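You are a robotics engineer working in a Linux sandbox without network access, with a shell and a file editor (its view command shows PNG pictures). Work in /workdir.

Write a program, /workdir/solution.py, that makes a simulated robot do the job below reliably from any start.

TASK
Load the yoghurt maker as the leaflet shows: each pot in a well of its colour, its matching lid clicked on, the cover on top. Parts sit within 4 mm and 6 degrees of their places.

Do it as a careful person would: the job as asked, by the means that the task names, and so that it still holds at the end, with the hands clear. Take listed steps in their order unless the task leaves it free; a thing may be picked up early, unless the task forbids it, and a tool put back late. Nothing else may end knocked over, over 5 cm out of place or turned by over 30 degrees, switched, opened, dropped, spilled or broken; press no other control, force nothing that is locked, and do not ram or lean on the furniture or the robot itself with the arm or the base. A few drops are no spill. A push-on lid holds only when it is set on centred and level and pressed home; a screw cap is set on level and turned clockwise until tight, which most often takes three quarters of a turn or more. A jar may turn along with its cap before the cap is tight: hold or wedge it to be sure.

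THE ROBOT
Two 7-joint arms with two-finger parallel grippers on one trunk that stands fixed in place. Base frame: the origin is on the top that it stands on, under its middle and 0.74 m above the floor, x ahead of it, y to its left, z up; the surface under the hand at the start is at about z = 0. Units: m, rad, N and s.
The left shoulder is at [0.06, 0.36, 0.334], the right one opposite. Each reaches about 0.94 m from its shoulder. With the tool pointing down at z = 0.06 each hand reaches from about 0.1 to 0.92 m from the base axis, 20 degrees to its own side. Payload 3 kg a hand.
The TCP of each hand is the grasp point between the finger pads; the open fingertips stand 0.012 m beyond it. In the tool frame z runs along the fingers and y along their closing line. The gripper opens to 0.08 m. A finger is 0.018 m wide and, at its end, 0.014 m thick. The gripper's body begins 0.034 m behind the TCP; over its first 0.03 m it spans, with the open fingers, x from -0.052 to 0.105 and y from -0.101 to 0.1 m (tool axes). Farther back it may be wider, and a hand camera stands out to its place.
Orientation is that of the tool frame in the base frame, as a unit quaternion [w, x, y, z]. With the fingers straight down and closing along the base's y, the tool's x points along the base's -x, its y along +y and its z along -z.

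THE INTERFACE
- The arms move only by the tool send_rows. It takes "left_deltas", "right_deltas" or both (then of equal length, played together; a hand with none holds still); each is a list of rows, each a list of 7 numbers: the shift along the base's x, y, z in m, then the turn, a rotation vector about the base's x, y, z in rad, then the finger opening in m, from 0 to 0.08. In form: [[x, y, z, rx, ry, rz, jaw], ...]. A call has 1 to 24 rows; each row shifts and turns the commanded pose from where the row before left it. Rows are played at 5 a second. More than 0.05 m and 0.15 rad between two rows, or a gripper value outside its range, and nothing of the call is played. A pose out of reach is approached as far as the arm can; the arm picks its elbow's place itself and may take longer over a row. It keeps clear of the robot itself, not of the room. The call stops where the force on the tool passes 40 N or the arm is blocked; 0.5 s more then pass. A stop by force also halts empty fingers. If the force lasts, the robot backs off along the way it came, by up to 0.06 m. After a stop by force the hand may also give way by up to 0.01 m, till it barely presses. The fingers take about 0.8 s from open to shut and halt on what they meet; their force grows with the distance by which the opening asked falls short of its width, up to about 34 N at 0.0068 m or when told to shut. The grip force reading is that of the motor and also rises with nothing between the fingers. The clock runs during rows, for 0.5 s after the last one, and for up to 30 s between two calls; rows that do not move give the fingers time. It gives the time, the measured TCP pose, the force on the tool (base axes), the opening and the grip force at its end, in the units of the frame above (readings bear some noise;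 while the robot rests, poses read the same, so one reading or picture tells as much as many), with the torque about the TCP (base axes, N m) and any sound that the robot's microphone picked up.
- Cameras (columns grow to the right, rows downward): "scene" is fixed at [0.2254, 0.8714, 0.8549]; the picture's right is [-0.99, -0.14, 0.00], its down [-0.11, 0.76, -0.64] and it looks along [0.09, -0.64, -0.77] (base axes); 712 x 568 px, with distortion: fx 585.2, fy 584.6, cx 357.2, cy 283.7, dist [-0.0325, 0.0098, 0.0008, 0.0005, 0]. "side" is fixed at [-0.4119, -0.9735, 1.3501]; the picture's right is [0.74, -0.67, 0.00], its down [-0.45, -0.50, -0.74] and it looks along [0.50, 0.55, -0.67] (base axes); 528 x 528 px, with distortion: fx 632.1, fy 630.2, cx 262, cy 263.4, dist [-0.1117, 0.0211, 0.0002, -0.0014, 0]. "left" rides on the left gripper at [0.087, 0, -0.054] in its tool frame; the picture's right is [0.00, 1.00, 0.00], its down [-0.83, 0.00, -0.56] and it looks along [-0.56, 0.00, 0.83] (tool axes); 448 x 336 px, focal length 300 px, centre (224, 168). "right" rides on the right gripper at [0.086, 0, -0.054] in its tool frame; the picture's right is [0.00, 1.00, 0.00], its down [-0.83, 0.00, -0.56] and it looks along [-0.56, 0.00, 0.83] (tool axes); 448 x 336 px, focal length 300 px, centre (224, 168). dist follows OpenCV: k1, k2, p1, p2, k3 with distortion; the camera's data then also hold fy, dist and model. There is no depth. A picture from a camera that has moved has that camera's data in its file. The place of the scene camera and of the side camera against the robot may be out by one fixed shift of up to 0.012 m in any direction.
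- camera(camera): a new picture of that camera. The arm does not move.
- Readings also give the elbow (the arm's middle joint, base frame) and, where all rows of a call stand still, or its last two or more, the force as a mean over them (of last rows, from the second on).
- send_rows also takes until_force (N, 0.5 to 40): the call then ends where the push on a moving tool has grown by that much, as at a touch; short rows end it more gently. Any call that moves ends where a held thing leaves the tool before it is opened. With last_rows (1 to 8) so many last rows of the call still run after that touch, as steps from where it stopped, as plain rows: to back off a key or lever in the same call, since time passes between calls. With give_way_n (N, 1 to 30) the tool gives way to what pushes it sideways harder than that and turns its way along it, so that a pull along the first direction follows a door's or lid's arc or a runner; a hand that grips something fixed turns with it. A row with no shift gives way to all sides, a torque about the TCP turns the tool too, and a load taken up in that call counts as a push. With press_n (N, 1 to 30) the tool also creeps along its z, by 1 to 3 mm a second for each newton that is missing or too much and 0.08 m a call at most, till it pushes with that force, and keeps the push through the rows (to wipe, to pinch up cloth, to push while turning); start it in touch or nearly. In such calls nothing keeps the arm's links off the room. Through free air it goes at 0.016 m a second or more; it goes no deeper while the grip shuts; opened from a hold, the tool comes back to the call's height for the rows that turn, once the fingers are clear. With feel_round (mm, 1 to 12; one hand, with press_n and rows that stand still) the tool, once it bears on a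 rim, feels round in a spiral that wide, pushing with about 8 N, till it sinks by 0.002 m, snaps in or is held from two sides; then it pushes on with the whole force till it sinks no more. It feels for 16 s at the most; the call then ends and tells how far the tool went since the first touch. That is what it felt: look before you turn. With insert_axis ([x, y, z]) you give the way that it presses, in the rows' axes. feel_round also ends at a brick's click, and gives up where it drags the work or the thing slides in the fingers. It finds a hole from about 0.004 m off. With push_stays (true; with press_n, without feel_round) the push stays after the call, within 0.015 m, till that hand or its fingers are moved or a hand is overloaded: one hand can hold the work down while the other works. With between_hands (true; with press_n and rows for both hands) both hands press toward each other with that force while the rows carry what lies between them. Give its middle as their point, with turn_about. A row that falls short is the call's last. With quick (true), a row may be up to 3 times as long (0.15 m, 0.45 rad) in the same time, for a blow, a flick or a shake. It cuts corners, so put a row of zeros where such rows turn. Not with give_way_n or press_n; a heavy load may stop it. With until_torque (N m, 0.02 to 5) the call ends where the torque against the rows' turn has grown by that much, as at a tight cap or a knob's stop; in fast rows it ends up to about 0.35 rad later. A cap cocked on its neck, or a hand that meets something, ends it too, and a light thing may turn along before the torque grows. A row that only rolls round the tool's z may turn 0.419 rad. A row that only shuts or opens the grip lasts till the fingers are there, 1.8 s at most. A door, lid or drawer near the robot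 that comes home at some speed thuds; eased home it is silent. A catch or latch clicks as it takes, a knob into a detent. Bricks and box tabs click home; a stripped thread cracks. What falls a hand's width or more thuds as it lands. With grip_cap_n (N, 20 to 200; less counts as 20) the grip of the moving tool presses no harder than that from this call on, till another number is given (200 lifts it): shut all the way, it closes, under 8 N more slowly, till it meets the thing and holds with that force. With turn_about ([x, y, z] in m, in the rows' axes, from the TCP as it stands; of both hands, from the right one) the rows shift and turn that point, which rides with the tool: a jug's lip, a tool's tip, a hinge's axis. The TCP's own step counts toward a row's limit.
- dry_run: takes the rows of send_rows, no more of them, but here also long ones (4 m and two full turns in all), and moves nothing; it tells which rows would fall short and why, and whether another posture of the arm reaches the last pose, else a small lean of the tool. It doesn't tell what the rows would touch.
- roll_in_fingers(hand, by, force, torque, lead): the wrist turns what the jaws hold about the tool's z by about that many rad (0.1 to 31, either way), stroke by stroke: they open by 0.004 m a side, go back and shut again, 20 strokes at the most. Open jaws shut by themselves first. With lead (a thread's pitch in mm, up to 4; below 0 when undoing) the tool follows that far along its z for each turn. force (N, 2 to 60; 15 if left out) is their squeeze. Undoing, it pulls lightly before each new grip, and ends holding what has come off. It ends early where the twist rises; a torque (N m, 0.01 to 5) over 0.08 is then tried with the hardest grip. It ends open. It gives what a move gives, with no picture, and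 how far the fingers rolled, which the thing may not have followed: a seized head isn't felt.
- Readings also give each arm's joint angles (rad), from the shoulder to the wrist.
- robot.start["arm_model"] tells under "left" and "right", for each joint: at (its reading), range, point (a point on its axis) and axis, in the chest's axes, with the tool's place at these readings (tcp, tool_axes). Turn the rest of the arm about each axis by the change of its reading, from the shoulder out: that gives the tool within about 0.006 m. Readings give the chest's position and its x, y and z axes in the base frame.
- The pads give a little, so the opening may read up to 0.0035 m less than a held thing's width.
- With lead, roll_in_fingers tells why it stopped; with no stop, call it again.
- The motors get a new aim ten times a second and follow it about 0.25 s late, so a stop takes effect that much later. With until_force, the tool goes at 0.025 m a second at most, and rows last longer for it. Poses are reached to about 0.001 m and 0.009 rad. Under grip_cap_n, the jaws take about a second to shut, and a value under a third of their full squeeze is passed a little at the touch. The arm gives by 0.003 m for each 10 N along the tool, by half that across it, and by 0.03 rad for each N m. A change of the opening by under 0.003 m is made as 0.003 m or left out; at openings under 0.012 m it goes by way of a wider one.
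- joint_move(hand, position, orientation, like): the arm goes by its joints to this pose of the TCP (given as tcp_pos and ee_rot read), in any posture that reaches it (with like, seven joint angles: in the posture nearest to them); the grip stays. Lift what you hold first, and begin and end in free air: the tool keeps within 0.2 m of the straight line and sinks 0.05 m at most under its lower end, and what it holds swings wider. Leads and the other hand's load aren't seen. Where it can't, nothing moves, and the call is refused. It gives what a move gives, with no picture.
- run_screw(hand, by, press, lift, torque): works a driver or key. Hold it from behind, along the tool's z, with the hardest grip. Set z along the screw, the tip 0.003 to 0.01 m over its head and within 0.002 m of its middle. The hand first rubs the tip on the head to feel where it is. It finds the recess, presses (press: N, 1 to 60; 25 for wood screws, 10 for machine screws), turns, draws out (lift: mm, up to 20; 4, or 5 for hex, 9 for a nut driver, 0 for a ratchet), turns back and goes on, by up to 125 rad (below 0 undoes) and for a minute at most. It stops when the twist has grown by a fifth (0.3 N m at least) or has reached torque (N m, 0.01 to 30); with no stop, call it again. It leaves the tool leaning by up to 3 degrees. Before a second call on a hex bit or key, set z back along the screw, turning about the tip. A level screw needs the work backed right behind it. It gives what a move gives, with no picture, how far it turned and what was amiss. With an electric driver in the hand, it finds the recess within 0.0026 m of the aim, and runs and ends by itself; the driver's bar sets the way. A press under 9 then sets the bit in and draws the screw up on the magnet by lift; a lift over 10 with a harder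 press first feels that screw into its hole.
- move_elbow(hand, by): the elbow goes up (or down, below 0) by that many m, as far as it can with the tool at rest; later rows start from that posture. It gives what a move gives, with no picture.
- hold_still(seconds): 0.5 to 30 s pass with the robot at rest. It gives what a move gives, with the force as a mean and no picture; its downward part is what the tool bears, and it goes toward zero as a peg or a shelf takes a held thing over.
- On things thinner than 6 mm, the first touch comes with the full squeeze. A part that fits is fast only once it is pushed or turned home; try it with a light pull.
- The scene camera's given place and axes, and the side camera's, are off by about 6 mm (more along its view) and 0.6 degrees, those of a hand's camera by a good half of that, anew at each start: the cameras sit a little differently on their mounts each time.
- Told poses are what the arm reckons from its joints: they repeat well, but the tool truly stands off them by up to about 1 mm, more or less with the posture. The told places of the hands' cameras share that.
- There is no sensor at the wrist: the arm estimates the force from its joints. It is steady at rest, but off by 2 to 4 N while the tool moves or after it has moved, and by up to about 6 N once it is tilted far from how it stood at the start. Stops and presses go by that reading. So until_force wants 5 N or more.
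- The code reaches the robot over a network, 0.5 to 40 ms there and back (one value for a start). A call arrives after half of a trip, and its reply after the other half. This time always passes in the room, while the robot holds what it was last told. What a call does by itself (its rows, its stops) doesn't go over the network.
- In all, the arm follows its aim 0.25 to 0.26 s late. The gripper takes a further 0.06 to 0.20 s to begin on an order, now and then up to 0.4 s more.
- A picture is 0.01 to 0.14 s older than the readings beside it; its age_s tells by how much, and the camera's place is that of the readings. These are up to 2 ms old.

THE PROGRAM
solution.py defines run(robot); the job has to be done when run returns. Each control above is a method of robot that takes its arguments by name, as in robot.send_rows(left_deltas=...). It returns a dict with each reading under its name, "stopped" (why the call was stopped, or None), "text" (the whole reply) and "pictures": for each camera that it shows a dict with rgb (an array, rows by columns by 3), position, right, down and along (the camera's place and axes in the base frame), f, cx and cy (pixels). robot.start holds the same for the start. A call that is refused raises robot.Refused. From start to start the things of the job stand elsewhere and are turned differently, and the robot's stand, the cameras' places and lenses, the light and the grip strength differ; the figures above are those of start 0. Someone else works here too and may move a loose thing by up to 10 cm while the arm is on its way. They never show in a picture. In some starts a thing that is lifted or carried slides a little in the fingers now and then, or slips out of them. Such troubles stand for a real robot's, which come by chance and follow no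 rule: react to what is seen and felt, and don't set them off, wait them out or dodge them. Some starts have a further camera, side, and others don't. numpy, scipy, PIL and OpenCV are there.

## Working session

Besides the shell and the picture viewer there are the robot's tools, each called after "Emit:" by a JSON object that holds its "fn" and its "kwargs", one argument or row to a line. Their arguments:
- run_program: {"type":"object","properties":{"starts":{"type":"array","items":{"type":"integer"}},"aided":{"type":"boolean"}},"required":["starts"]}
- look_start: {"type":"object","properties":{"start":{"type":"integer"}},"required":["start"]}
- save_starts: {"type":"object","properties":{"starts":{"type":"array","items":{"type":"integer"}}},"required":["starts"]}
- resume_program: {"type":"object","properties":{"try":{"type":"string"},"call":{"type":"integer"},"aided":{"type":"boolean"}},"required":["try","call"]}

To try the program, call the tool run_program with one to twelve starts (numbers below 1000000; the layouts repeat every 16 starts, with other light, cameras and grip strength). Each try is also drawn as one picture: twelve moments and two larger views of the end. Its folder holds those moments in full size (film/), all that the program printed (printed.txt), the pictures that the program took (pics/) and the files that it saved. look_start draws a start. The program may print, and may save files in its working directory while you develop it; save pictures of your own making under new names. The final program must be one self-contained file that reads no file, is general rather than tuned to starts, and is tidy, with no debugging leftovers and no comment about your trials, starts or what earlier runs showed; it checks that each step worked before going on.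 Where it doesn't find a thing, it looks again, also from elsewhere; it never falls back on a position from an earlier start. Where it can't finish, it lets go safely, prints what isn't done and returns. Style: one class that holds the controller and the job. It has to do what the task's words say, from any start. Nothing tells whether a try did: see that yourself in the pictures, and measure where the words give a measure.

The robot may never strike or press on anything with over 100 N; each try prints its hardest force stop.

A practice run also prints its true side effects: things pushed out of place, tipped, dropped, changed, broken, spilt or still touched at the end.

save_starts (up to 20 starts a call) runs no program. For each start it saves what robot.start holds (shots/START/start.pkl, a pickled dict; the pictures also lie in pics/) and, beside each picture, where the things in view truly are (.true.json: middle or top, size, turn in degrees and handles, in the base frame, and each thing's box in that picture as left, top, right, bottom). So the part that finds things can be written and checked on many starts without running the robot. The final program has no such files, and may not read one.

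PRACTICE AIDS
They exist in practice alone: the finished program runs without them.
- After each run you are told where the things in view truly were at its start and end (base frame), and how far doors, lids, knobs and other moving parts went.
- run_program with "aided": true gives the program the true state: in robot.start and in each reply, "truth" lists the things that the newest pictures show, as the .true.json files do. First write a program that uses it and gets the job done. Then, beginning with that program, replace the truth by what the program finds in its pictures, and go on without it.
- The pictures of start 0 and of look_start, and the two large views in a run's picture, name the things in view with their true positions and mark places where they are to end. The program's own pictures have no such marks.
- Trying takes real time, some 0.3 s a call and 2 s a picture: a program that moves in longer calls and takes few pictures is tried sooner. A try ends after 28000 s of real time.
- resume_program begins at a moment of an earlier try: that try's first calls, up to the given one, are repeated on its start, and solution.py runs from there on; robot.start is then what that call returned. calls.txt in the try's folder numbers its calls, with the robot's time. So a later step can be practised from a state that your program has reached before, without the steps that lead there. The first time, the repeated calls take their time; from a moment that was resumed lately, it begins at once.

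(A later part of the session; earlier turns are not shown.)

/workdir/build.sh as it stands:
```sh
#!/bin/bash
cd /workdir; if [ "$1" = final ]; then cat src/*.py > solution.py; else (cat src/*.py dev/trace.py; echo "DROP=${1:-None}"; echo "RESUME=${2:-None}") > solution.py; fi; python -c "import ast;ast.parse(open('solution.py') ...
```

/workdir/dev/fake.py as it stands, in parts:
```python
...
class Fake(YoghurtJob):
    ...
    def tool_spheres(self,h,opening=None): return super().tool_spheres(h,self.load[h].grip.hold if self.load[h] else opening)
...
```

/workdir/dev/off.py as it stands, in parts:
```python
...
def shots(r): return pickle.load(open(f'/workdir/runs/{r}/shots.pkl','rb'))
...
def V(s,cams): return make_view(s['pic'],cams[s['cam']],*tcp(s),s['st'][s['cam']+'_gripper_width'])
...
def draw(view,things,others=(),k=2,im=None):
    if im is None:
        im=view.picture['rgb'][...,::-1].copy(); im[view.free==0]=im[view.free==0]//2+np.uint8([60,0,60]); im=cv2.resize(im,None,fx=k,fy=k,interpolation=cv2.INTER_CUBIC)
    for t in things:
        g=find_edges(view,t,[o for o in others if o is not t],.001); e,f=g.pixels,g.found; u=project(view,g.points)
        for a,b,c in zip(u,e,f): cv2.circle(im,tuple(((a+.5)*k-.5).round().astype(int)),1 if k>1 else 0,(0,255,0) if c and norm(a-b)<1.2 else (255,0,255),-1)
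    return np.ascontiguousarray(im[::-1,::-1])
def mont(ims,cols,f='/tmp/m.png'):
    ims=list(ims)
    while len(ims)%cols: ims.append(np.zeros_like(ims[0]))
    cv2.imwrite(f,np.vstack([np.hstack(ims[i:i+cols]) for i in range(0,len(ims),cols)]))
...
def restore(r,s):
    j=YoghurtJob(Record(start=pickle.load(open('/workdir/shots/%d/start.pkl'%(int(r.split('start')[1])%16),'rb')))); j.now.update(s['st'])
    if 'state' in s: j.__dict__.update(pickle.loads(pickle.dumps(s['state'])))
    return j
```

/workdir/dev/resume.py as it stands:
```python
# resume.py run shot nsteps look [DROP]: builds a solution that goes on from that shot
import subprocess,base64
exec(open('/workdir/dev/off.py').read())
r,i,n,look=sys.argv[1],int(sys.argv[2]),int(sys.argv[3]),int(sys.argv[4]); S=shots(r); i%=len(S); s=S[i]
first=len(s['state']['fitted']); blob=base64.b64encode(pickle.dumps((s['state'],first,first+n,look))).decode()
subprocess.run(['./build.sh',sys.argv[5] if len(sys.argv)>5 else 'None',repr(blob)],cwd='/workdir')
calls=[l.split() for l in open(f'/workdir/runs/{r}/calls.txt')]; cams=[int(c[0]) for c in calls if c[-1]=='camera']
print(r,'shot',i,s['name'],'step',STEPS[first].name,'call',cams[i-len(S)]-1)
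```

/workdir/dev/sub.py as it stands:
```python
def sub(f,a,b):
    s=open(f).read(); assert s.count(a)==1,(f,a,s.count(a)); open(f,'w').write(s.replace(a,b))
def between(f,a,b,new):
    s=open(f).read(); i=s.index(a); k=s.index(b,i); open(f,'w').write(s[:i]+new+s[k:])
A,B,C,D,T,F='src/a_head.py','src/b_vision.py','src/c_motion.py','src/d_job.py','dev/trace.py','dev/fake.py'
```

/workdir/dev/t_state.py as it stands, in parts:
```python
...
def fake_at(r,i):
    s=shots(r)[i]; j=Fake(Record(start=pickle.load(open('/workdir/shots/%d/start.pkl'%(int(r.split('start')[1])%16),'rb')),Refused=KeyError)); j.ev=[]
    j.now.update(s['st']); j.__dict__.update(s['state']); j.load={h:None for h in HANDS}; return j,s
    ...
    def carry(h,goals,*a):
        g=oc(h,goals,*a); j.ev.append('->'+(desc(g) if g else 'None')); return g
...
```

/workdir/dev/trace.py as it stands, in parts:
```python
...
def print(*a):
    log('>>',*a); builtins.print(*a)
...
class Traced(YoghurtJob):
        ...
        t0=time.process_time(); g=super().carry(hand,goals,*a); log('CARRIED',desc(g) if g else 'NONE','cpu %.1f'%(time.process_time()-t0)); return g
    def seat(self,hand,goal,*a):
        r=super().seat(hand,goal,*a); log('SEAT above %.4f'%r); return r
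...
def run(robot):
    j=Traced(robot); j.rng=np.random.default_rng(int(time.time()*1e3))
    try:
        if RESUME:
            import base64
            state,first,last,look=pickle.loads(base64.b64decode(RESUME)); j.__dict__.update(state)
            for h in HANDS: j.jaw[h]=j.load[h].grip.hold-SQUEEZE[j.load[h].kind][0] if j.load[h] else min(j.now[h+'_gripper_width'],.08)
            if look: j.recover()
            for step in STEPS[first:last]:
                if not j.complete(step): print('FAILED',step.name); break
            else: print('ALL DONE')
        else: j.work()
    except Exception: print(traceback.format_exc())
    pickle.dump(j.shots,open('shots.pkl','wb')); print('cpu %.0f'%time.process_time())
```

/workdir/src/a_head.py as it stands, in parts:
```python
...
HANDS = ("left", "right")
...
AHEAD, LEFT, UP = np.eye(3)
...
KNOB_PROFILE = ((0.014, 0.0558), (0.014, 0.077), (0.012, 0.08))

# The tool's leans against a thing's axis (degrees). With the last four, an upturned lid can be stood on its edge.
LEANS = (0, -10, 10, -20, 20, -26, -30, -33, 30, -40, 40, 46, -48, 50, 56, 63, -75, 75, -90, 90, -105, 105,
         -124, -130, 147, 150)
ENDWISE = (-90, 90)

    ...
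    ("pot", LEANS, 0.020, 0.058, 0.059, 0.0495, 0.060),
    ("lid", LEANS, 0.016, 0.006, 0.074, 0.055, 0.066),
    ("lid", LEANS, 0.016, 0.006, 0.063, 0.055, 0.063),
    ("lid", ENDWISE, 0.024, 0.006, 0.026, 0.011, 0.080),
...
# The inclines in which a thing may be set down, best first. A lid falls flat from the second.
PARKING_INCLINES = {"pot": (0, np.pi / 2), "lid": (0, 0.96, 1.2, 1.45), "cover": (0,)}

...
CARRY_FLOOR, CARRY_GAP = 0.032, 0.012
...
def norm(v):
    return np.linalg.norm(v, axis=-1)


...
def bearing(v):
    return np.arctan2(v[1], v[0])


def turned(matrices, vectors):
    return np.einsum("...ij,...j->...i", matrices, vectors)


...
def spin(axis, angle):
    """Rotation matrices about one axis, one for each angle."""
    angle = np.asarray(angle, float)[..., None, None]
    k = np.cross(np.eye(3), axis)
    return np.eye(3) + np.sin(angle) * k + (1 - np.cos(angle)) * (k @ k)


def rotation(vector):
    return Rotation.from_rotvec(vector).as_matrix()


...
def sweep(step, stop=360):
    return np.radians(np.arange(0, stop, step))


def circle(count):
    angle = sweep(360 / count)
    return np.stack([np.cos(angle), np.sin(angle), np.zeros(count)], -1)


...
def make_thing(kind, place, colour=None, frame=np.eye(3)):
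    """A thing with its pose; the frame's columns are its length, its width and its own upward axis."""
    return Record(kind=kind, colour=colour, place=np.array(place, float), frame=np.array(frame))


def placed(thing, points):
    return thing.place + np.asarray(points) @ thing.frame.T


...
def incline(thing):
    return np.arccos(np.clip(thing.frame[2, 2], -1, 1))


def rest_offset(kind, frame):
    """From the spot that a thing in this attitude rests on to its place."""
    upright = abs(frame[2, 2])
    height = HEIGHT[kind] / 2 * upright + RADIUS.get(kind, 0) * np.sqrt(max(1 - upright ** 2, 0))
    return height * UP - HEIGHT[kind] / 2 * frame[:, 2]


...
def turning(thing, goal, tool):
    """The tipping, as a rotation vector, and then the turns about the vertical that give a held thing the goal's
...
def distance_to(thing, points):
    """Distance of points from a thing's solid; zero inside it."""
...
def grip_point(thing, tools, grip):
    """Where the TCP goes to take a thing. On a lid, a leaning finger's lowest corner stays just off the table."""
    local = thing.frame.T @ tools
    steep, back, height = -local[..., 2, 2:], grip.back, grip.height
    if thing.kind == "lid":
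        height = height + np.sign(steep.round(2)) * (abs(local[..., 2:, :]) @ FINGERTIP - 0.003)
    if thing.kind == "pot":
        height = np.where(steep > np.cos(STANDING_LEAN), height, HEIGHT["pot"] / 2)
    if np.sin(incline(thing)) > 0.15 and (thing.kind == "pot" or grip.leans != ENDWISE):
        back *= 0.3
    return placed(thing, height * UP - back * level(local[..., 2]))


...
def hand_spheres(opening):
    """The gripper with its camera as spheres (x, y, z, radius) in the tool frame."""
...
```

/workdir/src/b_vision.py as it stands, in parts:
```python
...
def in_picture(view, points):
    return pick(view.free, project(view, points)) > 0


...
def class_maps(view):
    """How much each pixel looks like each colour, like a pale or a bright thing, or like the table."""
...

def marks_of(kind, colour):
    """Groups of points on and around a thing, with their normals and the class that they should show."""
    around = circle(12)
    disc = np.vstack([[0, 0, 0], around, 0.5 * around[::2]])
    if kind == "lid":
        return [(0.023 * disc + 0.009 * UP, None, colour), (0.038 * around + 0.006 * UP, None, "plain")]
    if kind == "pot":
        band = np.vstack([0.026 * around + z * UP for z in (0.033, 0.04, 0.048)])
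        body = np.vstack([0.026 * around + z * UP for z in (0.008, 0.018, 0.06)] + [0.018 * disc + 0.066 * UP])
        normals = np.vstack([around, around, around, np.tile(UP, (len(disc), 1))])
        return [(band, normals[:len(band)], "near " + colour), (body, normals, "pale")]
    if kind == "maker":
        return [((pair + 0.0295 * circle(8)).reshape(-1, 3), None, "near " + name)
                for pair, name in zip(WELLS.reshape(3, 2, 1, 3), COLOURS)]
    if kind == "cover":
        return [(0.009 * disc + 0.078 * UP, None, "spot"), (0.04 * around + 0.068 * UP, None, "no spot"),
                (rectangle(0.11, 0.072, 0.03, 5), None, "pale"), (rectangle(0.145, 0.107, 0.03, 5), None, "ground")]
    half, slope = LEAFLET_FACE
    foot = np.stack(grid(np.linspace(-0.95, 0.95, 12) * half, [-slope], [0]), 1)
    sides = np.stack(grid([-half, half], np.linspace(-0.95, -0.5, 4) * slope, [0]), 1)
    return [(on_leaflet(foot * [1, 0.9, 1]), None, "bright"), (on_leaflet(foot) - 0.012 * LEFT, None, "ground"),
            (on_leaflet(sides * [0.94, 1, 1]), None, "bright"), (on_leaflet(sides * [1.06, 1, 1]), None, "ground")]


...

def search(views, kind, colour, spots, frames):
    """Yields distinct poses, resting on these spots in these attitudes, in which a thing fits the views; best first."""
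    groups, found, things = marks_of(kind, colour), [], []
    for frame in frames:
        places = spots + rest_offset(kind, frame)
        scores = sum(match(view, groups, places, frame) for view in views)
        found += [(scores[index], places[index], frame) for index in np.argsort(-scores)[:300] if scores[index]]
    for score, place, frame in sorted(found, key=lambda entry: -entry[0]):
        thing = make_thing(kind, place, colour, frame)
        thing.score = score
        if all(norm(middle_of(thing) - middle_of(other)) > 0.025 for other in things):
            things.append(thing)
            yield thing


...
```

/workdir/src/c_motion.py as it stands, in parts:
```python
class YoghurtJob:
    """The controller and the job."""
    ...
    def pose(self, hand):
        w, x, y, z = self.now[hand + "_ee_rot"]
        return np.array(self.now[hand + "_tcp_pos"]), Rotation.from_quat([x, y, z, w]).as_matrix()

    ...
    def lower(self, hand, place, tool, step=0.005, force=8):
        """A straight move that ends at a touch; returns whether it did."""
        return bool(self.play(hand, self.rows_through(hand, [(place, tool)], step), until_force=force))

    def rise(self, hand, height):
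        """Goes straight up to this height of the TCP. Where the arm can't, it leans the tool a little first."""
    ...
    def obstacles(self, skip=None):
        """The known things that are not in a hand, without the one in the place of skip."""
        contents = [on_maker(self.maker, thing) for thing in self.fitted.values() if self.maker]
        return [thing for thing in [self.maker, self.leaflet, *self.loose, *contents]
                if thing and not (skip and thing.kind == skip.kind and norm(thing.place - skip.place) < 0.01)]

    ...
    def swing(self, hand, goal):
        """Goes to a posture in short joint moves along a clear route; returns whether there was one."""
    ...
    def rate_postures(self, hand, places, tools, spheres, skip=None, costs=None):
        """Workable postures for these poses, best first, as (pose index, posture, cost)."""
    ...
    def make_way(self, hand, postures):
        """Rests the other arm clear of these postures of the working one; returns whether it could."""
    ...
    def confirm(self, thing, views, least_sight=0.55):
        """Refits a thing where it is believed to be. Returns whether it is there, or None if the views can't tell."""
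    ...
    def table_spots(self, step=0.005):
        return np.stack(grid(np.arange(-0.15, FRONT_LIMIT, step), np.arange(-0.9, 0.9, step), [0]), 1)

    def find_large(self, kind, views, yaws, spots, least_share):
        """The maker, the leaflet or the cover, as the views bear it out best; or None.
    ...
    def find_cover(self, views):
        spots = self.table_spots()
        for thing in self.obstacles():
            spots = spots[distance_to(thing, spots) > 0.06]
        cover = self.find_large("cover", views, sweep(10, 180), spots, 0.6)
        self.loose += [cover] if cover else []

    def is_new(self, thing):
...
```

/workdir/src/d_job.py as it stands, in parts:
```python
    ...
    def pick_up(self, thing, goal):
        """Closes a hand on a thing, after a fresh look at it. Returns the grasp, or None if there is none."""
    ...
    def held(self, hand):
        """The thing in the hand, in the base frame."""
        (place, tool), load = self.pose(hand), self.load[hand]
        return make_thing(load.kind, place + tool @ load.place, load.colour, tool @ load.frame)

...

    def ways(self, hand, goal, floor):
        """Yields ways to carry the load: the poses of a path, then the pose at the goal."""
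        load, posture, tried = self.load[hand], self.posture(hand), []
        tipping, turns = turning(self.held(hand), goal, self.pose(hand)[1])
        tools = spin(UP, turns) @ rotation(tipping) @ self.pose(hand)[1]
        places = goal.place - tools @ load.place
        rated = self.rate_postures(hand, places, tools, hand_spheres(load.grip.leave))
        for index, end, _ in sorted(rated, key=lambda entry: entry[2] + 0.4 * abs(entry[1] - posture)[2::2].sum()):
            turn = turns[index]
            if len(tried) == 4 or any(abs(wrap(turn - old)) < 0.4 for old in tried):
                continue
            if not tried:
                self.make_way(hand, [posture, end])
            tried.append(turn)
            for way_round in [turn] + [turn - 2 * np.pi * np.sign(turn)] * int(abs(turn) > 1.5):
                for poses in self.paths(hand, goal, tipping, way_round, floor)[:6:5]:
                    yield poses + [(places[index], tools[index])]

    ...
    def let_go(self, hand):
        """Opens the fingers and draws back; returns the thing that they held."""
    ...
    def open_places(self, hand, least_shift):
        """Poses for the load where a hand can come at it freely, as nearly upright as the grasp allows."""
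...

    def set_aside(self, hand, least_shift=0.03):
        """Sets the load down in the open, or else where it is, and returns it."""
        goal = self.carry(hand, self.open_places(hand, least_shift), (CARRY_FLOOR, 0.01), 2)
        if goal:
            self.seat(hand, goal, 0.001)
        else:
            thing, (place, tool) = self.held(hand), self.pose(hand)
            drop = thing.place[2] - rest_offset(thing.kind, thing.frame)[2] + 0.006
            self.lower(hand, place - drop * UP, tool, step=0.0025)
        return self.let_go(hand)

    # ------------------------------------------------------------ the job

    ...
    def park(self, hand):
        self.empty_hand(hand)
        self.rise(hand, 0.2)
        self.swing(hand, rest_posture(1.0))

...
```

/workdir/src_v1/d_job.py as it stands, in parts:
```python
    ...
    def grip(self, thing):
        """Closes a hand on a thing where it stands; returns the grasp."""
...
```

```bash
cd /workdir; python - <<'E'
exec(open('dev/sub.py').read())
between(A,"# The tool's leans against","ENDWISE =",'''# The tool's leans against a thing's axis (degrees). With the last two, an upturned lid can be turned over.
LEANS = (0, -10, 10, -20, 20, -26, -30, -33, 30, -40, 40, 46, -48, 50, 56, 63, -75, 75, -90, 90, -105, 105, 147, 150)
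''')
sub(A,'''    ("lid", LEANS, 0.016, 0.006, 0.074, 0.055, 0.066),
    ("lid", LEANS, 0.016, 0.006, 0.063, 0.055, 0.063),''','''    ("lid", LEANS, 0.006, 0.006, 0.074, 0.055, 0.066),
    ("lid", LEANS, 0.009, 0.006, 0.063, 0.055, 0.063),''')
sub(A,'"lid": (0, 0.96, 1.2, 1.45)','"lid": (0, 1.0)')
sub(A,'''    if np.sin(incline(thing)) > 0.15 and (thing.kind == "pot" or grip.leans != ENDWISE):
        back *= 0.3
''','''        back *= 1 if incline(thing) < 0.15 else 0.3
''')
sub(D,'''    def ways(self, hand, goal, floor):
        """Yields ways to carry the load: the poses of a path, then the pose at the goal."""
        load, posture, tried = self.load[hand], self.posture(hand), []
        tipping, turns = turning(self.held(hand), goal, self.pose(hand)[1])
        tools = spin(UP, turns) @ rotation(tipping) @ self.pose(hand)[1]
        places = goal.place - tools @ load.place
        rated = self.rate_postures(hand, places, tools, hand_spheres(load.grip.leave))
''','''    def goal_poses(self, hand, goal):
        """The tipping and the turns that bring the load to the goal, with the tool's places and axes there."""
        tool = self.pose(hand)[1]
        tipping, turns = turning(self.held(hand), goal, tool)
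        tools = spin(UP, turns) @ rotation(tipping) @ tool
        return tipping, turns, goal.place - tools @ self.load[hand].place, tools

    def ways(self, hand, goal, floor):
        """Yields ways to carry the load: the poses of a path, then the pose at the goal."""
        posture, tried = self.posture(hand), []
        tipping, turns, places, tools = self.goal_poses(hand, goal)
        rated = self.rate_postures(hand, places, tools, hand_spheres(self.load[hand].grip.leave))
''')
between(D,"        tipping, turns = turning(self.held(hand), goal, self.pose(hand)[1])\n        tool =","    def seat(",'''        _, turns, places, tools = self.goal_poses(hand, goal)
        least = np.argmin(abs(turns))
        return places[least] + above * UP, tools[least]

''')
between(D,"    def set_aside(","    # ------------------------------------------------------------ the job",'''    def turn_over(self, hand, goals):
        """Swings an upturned lid round to just above a goal; returns whether it could."""
        self.rise(hand, self.pose(hand)[0][2] + 0.1)
        for goal in goals:
            _, _, places, tools = self.goal_poses(hand, goal)
            for _, posture, _ in self.rate_postures(hand, places + 0.035 * UP, tools, self.tool_spheres(hand))[:1]:
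                if self.make_way(hand, [posture]) and self.swing(hand, posture):
                    return True
        return False

    def set_aside(self, hand, least_shift=0.03):
        """Sets the load down in the open, or else where it is, and returns it."""
        goals = self.open_places(hand, least_shift)
        if self.load[hand].kind == "lid" and incline(self.held(hand)) > 2 and self.turn_over(hand, goals):
            return self.let_go(hand)
        goal = self.carry(hand, goals, (CARRY_FLOOR, 0.01), 2)
        if goal:
            self.seat(hand, goal, 0.001)
        else:
            thing, (place, tool) = self.held(hand), self.pose(hand)
            drop = thing.place[2] - rest_offset(thing.kind, thing.frame)[2] + 0.006
            self.lower(hand, place - drop * UP, tool, step=0.0025)
        return self.let_go(hand)

''')
E
./build.sh; timeout 200 python dev/t_state.py; (timeout 280 python dev/fake.py 0 1 2 3 4 5 6 7 | grep -v loaded > /tmp/f1 &  timeout 280 python dev/fake.py 8 9 10 11 12 13 14 15 | grep -v loaded > /tmp/f2; wait); cat /tmp/f1 /tmp/f2
```

```text
pR30 g1 ->pot [0.48, -0.18, 0.0] inc0 pR0 g0 ->pot [0.278, -0.088, 0.014] inc0 DONE 2s
pR30 g1 ->pot [0.46, 0.12, 0.0] inc0 pL0 g0 ->pot [0.353, 0.106, 0.014] inc0 DONE 2s
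lR90 g8 ->lid [0.397, 0.076, 0.024] inc57 it had to be tipped over 1s
True lid [0.36, -0.2, 0.012] inc180
lR150 g4 (NOCARRY 0s) ->None lR150 g4 (NOCARRY 0s) ->None lR150 g4 (NOCARRY 0s) ->None lL150 g4 (NOCARRY 0s) ->None lR150 g4 (NOCARRY 0s) ->None there is no way to carry it 2s
0 [] pL46 pR20 pL63 pR20 pL20 pL30 pL20 pL10 pR10 lL10 lL0 lR0 lL0 lL0 lL20 cR0 16s
1 [] pR0 pL56 pL10 pR0 pR0 pL10 pL20 lL0 lL10 lL0 lL0 lR40 lR10 lL26 lL0 cR0 15s
2 [] pR0 pR10 pL10 pR40 pL10 pR0 pL46 pL10 lL10 lL0 lL0 lL26 lL0 lL0 lL10 cR0 15s
3 [] pL0 pL30 pL10 pR0 pL30 pR0 pR10 pL56 pL10 lR0 lR30 lR10 lL0 lR0 lL20 lL26 lL0 cR0 16s
4 [] pR0 pR20 pL30 pL10 pR0 pR0 pL10 lL0 lR30 lR20 lL0 lL0 lR0 lL26 lL0 cR0 15s
5 [] pR10 pL56 pR10 pL10 pL50 pL10 pL0 pL30 pL10 lL10 lR30 lR10 lR0 lR10 lL20 lL10 cR0 19s
6 [] pR0 pL10 pR0 pR0 pR0 pR10 lR10 lR20 lR20 lR20 lR0 lR30 lR20 cR0 15s
7 [] pL0 pR0 pR0 pR0 pR10 pR0 lL0 lR40 lR10 lL10 lR50 lR10 lR10 lL20 cR0 13s
8 [] pL10 pL46 pL30 pR10 pL10 pL20 pL10 pL40 pL10 lR0 lL0 lR0 lL26 lL0 lR0 lL0 cR0 17s
9 [] pL0 pR10 pL0 pR0 pR0 pR10 lL0 lL30 lL0 lL0 lL0 lL0 lR30 lR20 cR0 14s
10 [] pR0 pL50 pR0 pL10 pR10 pR0 pR0 lL0 lR46 lL0 lL0 lL0 lR10 lL20 cR0 14s
11 [] pR0 pL40 pL20 pR0 pR0 pL0 pL56 pR0 lL0 lL10 lL0 lL20 lL0 lR30 lR10 cR0 15s
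12 [] pL10 pL46 pL50 pL0 pL30 pL20 pR40 pR0 pL0 pL46 pL10 lL0 lR0 lL0 lR0 lR0 lL10 cR0 18s
13 [] pL0 pR10 pR0 pR0 pR10 pR20 lR20 lL26 lR10 lR10 lL0 lL0 lL20 cR0 13s
14 [] pL20 pL46 pL10 pL10 pL20 pL0 pL0 lR0 lL0 lR0 lR0 lR0 lL10 cR0 14s
15 [] pR0 pR0 pR0 pL46 pL10 pL0 pL63 pL10 lR0 lR40 lR10 lR20 lL0 lL0 lL20 cR0 15s
```

```bash
cd /workdir; cat > /tmp/a.py <<'E'
exec(open('/workdir/dev/t_state.py').read().split("if __name__=='__main__':\n  for r,k")[0])
j,s=fake_at('018_start49',99); t=min(j.loose,key=lambda t:norm(t.place-[.36,-.2,0])); YoghurtJob.confirm(j,t,[V(s,j.cameras)])
g=j.pick_up(t,t); h=g.hand
for inc in (.9,1.0,1.1,1.2):
    PARKING_INCLINES['lid']=(inc,); G=j.open_places(h,.03); out=[]
    for lift in (.02,.03,.04,.05,.06):
        n=0;best=99
        for goal in G:
            _,_,P,Tl=j.goal_poses(h,goal); R=j.rate_postures(h,P+lift*UP,Tl,j.tool_spheres(h)); n+=bool(R); best=min([best]+[r[2] for r in R[:1]])
        out.append((lift,n,round(best,1)))
    print(inc,out,np.degrees(np.arccos(-Tl[0,2,2])).round(),(P[0,2]).round(3))
E
python /tmp/a.py
```

```text
0.9 [(0.02, 0, 99), (0.03, 0, 99), (0.04, 0, 99), (0.05, 0, 99), (0.06, 0, 99)] 98.0 0.021
1.0 [(0.02, 0, 99), (0.03, 0, 99), (0.04, 0, 99), (0.05, 0, 99), (0.06, 10, np.float64(5.5))] 93.0 0.023
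1.1 [(0.02, 0, 99), (0.03, 0, 99), (0.04, 10, np.float64(6.1)), (0.05, 10, np.float64(4.6)), (0.06, 10, np.float64(4.6))] 87.0 0.025
1.2 [(0.02, 0, 99), (0.03, 10, np.float64(6.1)), (0.04, 10, np.float64(4.3)), (0.05, 10, np.float64(4.3)), (0.06, 10, np.float64(4.3))] 81.0 0.027
```

```bash
cd /workdir; python - <<'E'
exec(open('dev/sub.py').read())
sub(A,'"lid": (0, 1.0)','"lid": (0, 1.1)'); sub(D,'places + 0.035 * UP','places + 0.045 * UP')
sub(T,"            else: print('ALL DONE')\n","            else: print('ALL DONE')\n            for h in HANDS: j.park(h)\n")
E
python dev/resume.py 018_start49 98 3 1 "dict(most=0,pot=0,lid=0,cover=1)"
```

```text
018_start49 shot 98 look_at step first blue lid call 732
```

Emit:
{"fn": "resume_program", "kwargs": {
  "try": "018_start49",
  "call": 732,
  "aided": true
}}

```text
start 49: the program ran to its end; ended at 2566 s after 1202 calls; force stops 0; side effects: none; picture: runs/022_start49/film.png
truly, at the start (base frame, m): yoghurt maker middle [0.353, 0.019, 0.022], turned -86.0 degrees; strawberry pot middle [0.191, 0.412, 0.033], turned 88.0 degrees; strawberry pot middle [0.24, 0.236, 0.033], turned 168.0 degrees; mango pot middle [0.309, 0.311, 0.033], turned 92.0 degrees; mango pot middle [0.144, 0.1, 0.033], turned 143.0 degrees; plain pot middle [0.39, 0.387, 0.033], turned -93.0 degrees; plain pot middle [0.379, 0.472, 0.033], turned 157.0 degrees; clear cover middle [0.577, -0.169, 0.04], turned -93.0 degrees; red lid middle [0.182, -0.196, 0.006], turned 38.0 degrees; red lid middle [0.369, -0.219, 0.006], turned -71.0 degrees; yellow lid middle [0.165, -0.016, 0.006], turned 37.0 degrees; yellow lid middle [0.369, -0.347, 0.006], turned -176.0 degrees; blue lid middle [0.226, -0.482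, 0.006], turned 4.0 degrees; blue lid middle [0.203, -0.314, 0.006], turned -30.0 degrees; leaflet middle [0.601, 0.195, 0.133], turned -94.0 degrees
truly, at the end (base frame, m): yoghurt maker middle [0.353, 0.019, 0.022], turned -86.0 degrees; strawberry pot middle [0.386, 0.098, 0.047], turned -47.0 degrees; strawberry pot middle [0.309, 0.093, 0.047], turned -36.0 degrees; mango pot middle [0.391, 0.021, 0.047], turned 47.0 degrees; mango pot middle [0.315, 0.017, 0.047], turned 105.0 degrees; plain pot middle [0.397, -0.054, 0.047], turned -130.0 degrees; plain pot middle [0.319, -0.058, 0.047], turned 78.0 degrees; clear cover middle [0.414, -0.113, 0.092], turned -92.0 degrees; red lid middle [0.386, 0.098, 0.077], turned 75.0 degrees; red lid middle [0.309, 0.093, 0.077], turned -55.0 degrees; yellow lid middle [0.315, 0.017, 0.077], turned 44.0 degrees; yellow lid middle [0.391, 0.021, 0.077], turned 177.0 degrees; blue lid middle [0.319, -0.058, 0.077], turned -65.0 degrees; blue lid middle [0.397, -0.054, 0.077], turned 75.0 degrees
  true blue lid [0.359, -0.2, 0.006] tilt 180
first blue lid: it had to be tipped over
cover: INJECTED at [ 0.412 -0.107  0.098]
  true clear cover [0.414, -0.113, 0.092] tilt 22
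cover: it or the maker was not found
  true clear cover [0.414, -0.113, 0.092] tilt 22
cover: it or the maker was not found
  true clear cover [0.414, -0.113, 0.092] tilt 22
cover: it is not where it was
  true clear cover [0.414, -0.113, 0.092] tilt 22
cover: it or the maker was not found
  true clear cover [0.414, -0.113, 0.092] tilt 22
cover: it or the maker was not found
  true clear cover [0.414, -0.113, 0.092] tilt 22
cover: it or the maker was not found
  true clear cover [0.414, -0.113, 0.092] tilt 22
cover: it or the maker was not found
  true clear cover [0.414, -0.113, 0.092] tilt 22
cover: it or the maker was not found
  true clear cover [0.414, -0.113, 0.092] tilt 22
cover: it or the maker was not found
FAILED cover
cpu 156
```

```bash
cd /workdir; grep -n -E "SHOT|^>>" runs/022_start49/log.txt | sed -n '/cover: INJ/,+4p' | head -5; cat > /tmp/a.py <<'E'
exec(open('/workdir/dev/off.py').read())
S=shots('022_start49'); i=[k for k,s in enumerate(S) if any(t['name']=='clear cover' and t['tilt']>15 for t in s['truth'])][0]; print(i)
mont([np.ascontiguousarray(s['pic']['rgb'][::-1,::-1,::-1]) for s in S[i:i+3]],3)
E
python /tmp/a.py
```

```text
168:>> cover: INJECTED at [ 0.412 -0.107  0.098]
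174:SHOT 15 look_at
178:SHOT 16 look_at
182:SHOT 17 look_at
191:SHOT 18 look_at
15
```

View /tmp/m.png

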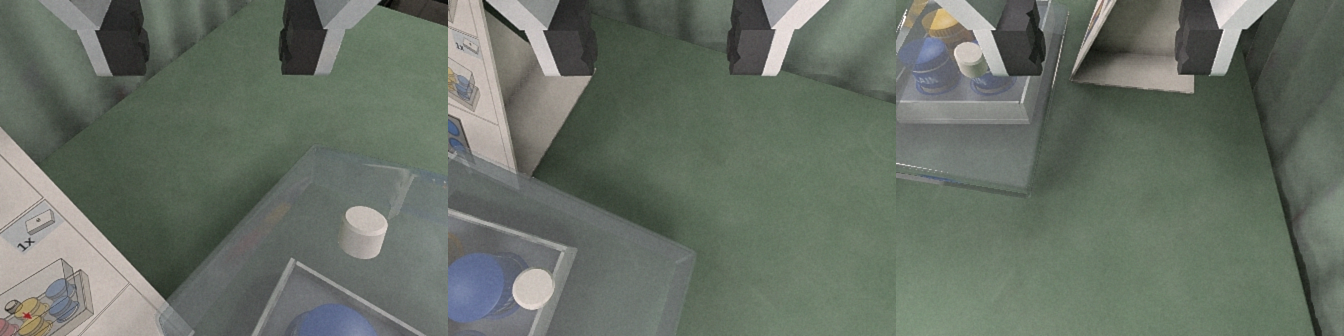

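```bash
cd /workdir; cat > /tmp/a.py <<'E'
exec(open('/workdir/dev/off.py').read())
S=shots('022_start49'); cams=S[20]['state']['cameras']; vs=[V(s,cams) for s in S[18:21]]
g=lambda m:cv2.cvtColor(np.uint8(255*m[::-1,::-1]),cv2.COLOR_GRAY2BGR)
M=[class_maps(v) for v in vs]
mont([np.ascontiguousarray(s['pic']['rgb'][::-1,::-1,::-1]) for s in S[18:21]]+[np.uint8(255*np.stack([m['pale']*.6,m['spot'],m['bright']],-1)[::-1,::-1]) for m in M],3)
E
python /tmp/a.py
```

```text
(no output)
```

View /tmp/m.png

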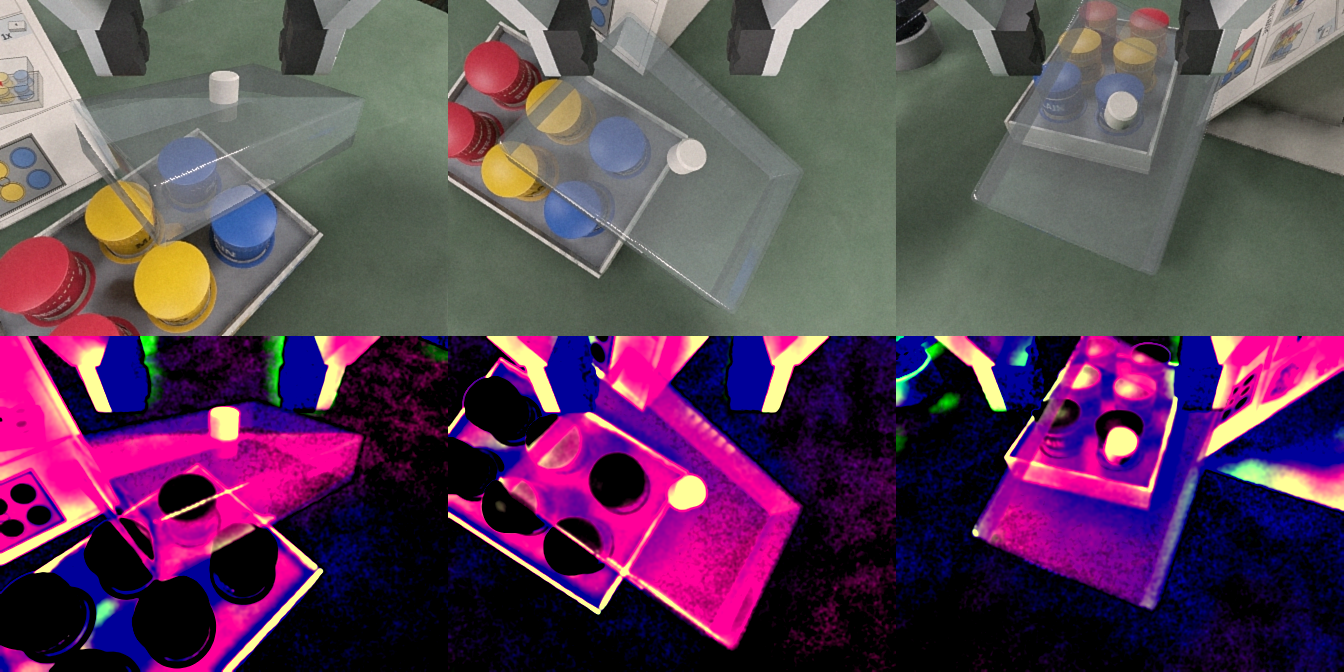

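```bash
cd /workdir; python - <<'E'
exec(open('dev/sub.py').read())
sub(B,'''def search(views, kind, colour, spots, frames):
    """Yields distinct poses, resting on these spots in these attitudes, in which a thing fits the views; best first."""
    groups, found, things = marks_of(kind, colour), [], []
''','''def search(views, kind, colour, spots, frames, marks=slice(None)):
    """Yields distinct poses, resting on these spots in these attitudes, in which a thing fits the views; best first."""
    groups, found, things = marks_of(kind, colour)[marks], [], []
''')
sub(C,'''        cover = self.find_large("cover", views, sweep(10, 180), spots, 0.6)
        self.loose += [cover] if cover else []
''','''        covers = [self.find_large("cover", views, sweep(10, 180), spots, 0.6)]
        if self.maker and self.focus is not None:
            covers += self.leaning_covers(views)
        self.loose += sorted(filter(None, covers), key=lambda cover: -cover.share)[:1]

    def leaning_covers(self, views):
        """Poses of a cover that rests on the maker. Its knob tells where it is, its outline how it is turned."""
        spots = self.table_spots(0.007)
        spots = (spots[distance_to(self.maker, spots) < 0.15, None] + np.arange(0, 0.1, 0.007)[:, None] * UP)
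        guess = next(search(views, "cover", None, spots.reshape(-1, 3), [np.eye(3)], KNOB_MARKS), None)
        if guess is None or guess.score < 1.2:
            return []
        knob, slack, fits = KNOB_PROFILE[-1][1] * UP, [0.01, 0.01, 0.01, 0.3, 0.3, 0.3], []
        views = [view for view in views if in_picture(view, guess.place + knob)]
        for tip, turn in product(rotation(np.vstack([[0, 0, 0], 0.33 * circle(6)])), spin(UP, sweep(20, 180))):
            cover = make_thing("cover", guess.place + knob - tip @ knob, None, tip @ turn)
            fits.append(self.fit(cover, views, slack, 0.025))
        fits = [self.fit(cover, views, slack) for cover in sorted(fits, key=lambda cover: -cover.share)[:5]]
        return [cover for cover in fits if cover.share > 0.7]
''')
sub(B,'''def marks_of(kind, colour):''','''KNOB_MARKS = slice(2)


def marks_of(kind, colour):''')
E
cat > dev/t_lean.py <<'E'
exec(open('/workdir/dev/off.py').read())
r=sys.argv[1]; S=shots(r); ims=[]
for a in sys.argv[2:]:
    i,k=map(int,a.split(':')); j=restore(r,S[k-1]); j.loose=[t for t in j.loose if t.kind!='cover']; vs=[V(s,j.cameras) for s in S[i:k]]
    of=j.fit; L=[]
    def fit(*a,**k): f=of(*a,**k); L.append(f); return f
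    j.fit=fit; t0=time.process_time(); j.leaning_covers(vs)
    print(a,'%.0fs'%(time.process_time()-t0),[(t['centre'],t['yaw'],t['tilt']) for t in S[k-1]['truth'] if t['name']=='clear cover'],'first pass',np.sort([f.share for f in L[:-5]])[::-1][:12].round(2))
    for f in L[-5:]: print('   ',placed(f,.04*UP).round(3),'yaw %.0f inc %.0f share %.2f sight %.2f'%(np.degrees(bearing(f.frame[:,0])),np.degrees(incline(f)),f.share,f.sight))
    if L and len(ims)<6: b=max(L[-5:],key=lambda f:f.share); ims+=[draw(v,[b],j.obstacles(),k=1) for v in vs[:3]]
if ims: mont(ims,3)
E
grep -E "SHOT|STOCK" runs/022_start49/log.txt | awk '/SHOT/{n=$2} /STOCK/{printf "%d:%d ",n+1-$2,n+1}'; echo; python dev/t_lean.py 022_start49 18:21 15:18 21:31
```

```text
0:3 4:7 15:18 18:21 21:31 31:41 41:51 51:54 54:64 64:74 74:84 84:87 87:97 98:101 101:111 111:121 121:131 131:134 134:144 144:154 154:164 164:167 167:177 177:187 187:197 197:200 200:210 210:220 220:230 230:233 233:243 243:253 253:263 263:266 266:276 276:286 286:296 
18:21 7s [([0.414, -0.113, 0.092], -92.0, 22)] first pass [0.8  0.8  0.79 0.76 0.48 0.48 0.47 0.46 0.46 0.46 0.45 0.45]
    [ 0.415 -0.112  0.093] yaw 87 inc 22 share 0.79 sight 2.70
    [ 0.415 -0.112  0.093] yaw 87 inc 22 share 0.80 sight 2.70
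    [ 0.415 -0.112  0.093] yaw 87 inc 22 share 0.79 sight 2.71
    [ 0.415 -0.112  0.093] yaw 87 inc 22 share 0.79 sight 2.70
    [ 0.415 -0.113  0.093] yaw 116 inc 22 share 0.49 sight 2.71
15:18 3s [([0.414, -0.113, 0.092], -92.0, 22)] first pass [0.89 0.89 0.88 0.88 0.58 0.56 0.56 0.53 0.53 0.52 0.51 0.51]
    [ 0.415 -0.112  0.093] yaw 87 inc 23 share 0.88 sight 1.07
    [ 0.415 -0.112  0.093] yaw 87 inc 23 share 0.88 sight 1.07
    [ 0.415 -0.112  0.093] yaw 87 inc 23 share 0.89 sight 1.07
    [ 0.415 -0.112  0.093] yaw 87 inc 23 share 0.89 sight 1.07
    [ 0.415 -0.113  0.092] yaw 41 inc 21 share 0.56 sight 1.09
21:31 9s [([0.414, -0.113, 0.092], -92.0, 22)] first pass [0.87 0.86 0.86 0.85 0.61 0.58 0.57 0.56 0.55 0.55 0.53 0.53]
    [ 0.414 -0.113  0.093] yaw 88 inc 23 share 0.86 sight 3.73
    [ 0.414 -0.113  0.093] yaw 88 inc 23 share 0.86 sight 3.73
    [ 0.414 -0.113  0.093] yaw 88 inc 23 share 0.87 sight 3.74
    [ 0.414 -0.113  0.093] yaw 88 inc 23 share 0.86 sight 3.74
    [ 0.415 -0.113  0.092] yaw 88 inc 22 share 0.84 sight 3.72
```

```bash
cd /workdir && ls && ls dev && wc -l src/*.py && cat build.sh
```

```text
build.sh
dev
pics
runs
shots
solution.py
src
src_v1
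start0
aided.py
an_probe.py
base.py
colstat.py
cover_map.py
ctx.sh
e1.py
e2.py
e3.py
e4.py
exp_grip.py
exp_guard.py
fake.py
fitgeo.py
grid.py
hard.py
k0.py
k1.py
lg.sh
mont.py
mont2.py
mounts.pkl
off.py
pg.py
reach.py
resume.py
show.sh
sub.py
t_cal.py
t_cov.py
t_cover.py
t_find.py
t_fk.py
t_geo.py
t_geo2.py
t_geo3.py
t_geo4.py
t_geo5.py
t_hollow.py
t_hover.py
t_large.py
t_lean.py
t_load.py
t_maps.py
t_show.py
t_state.py
t_wb.py
trace.py
  400 src/a_head.py
  278 src/b_vision.py
  472 src/c_motion.py
  437 src/d_job.py
 1587 total
#!/bin/bash
cd /workdir; if [ "$1" = final ]; then cat src/*.py > solution.py; else (cat src/*.py dev/trace.py; echo "DROP=${1:-None}"; echo "RESUME=${2:-None}") > solution.py; fi; python -c "import ast;ast.parse(open('solution.py').read())"; cat src/*.py | awk 'length>120'
```

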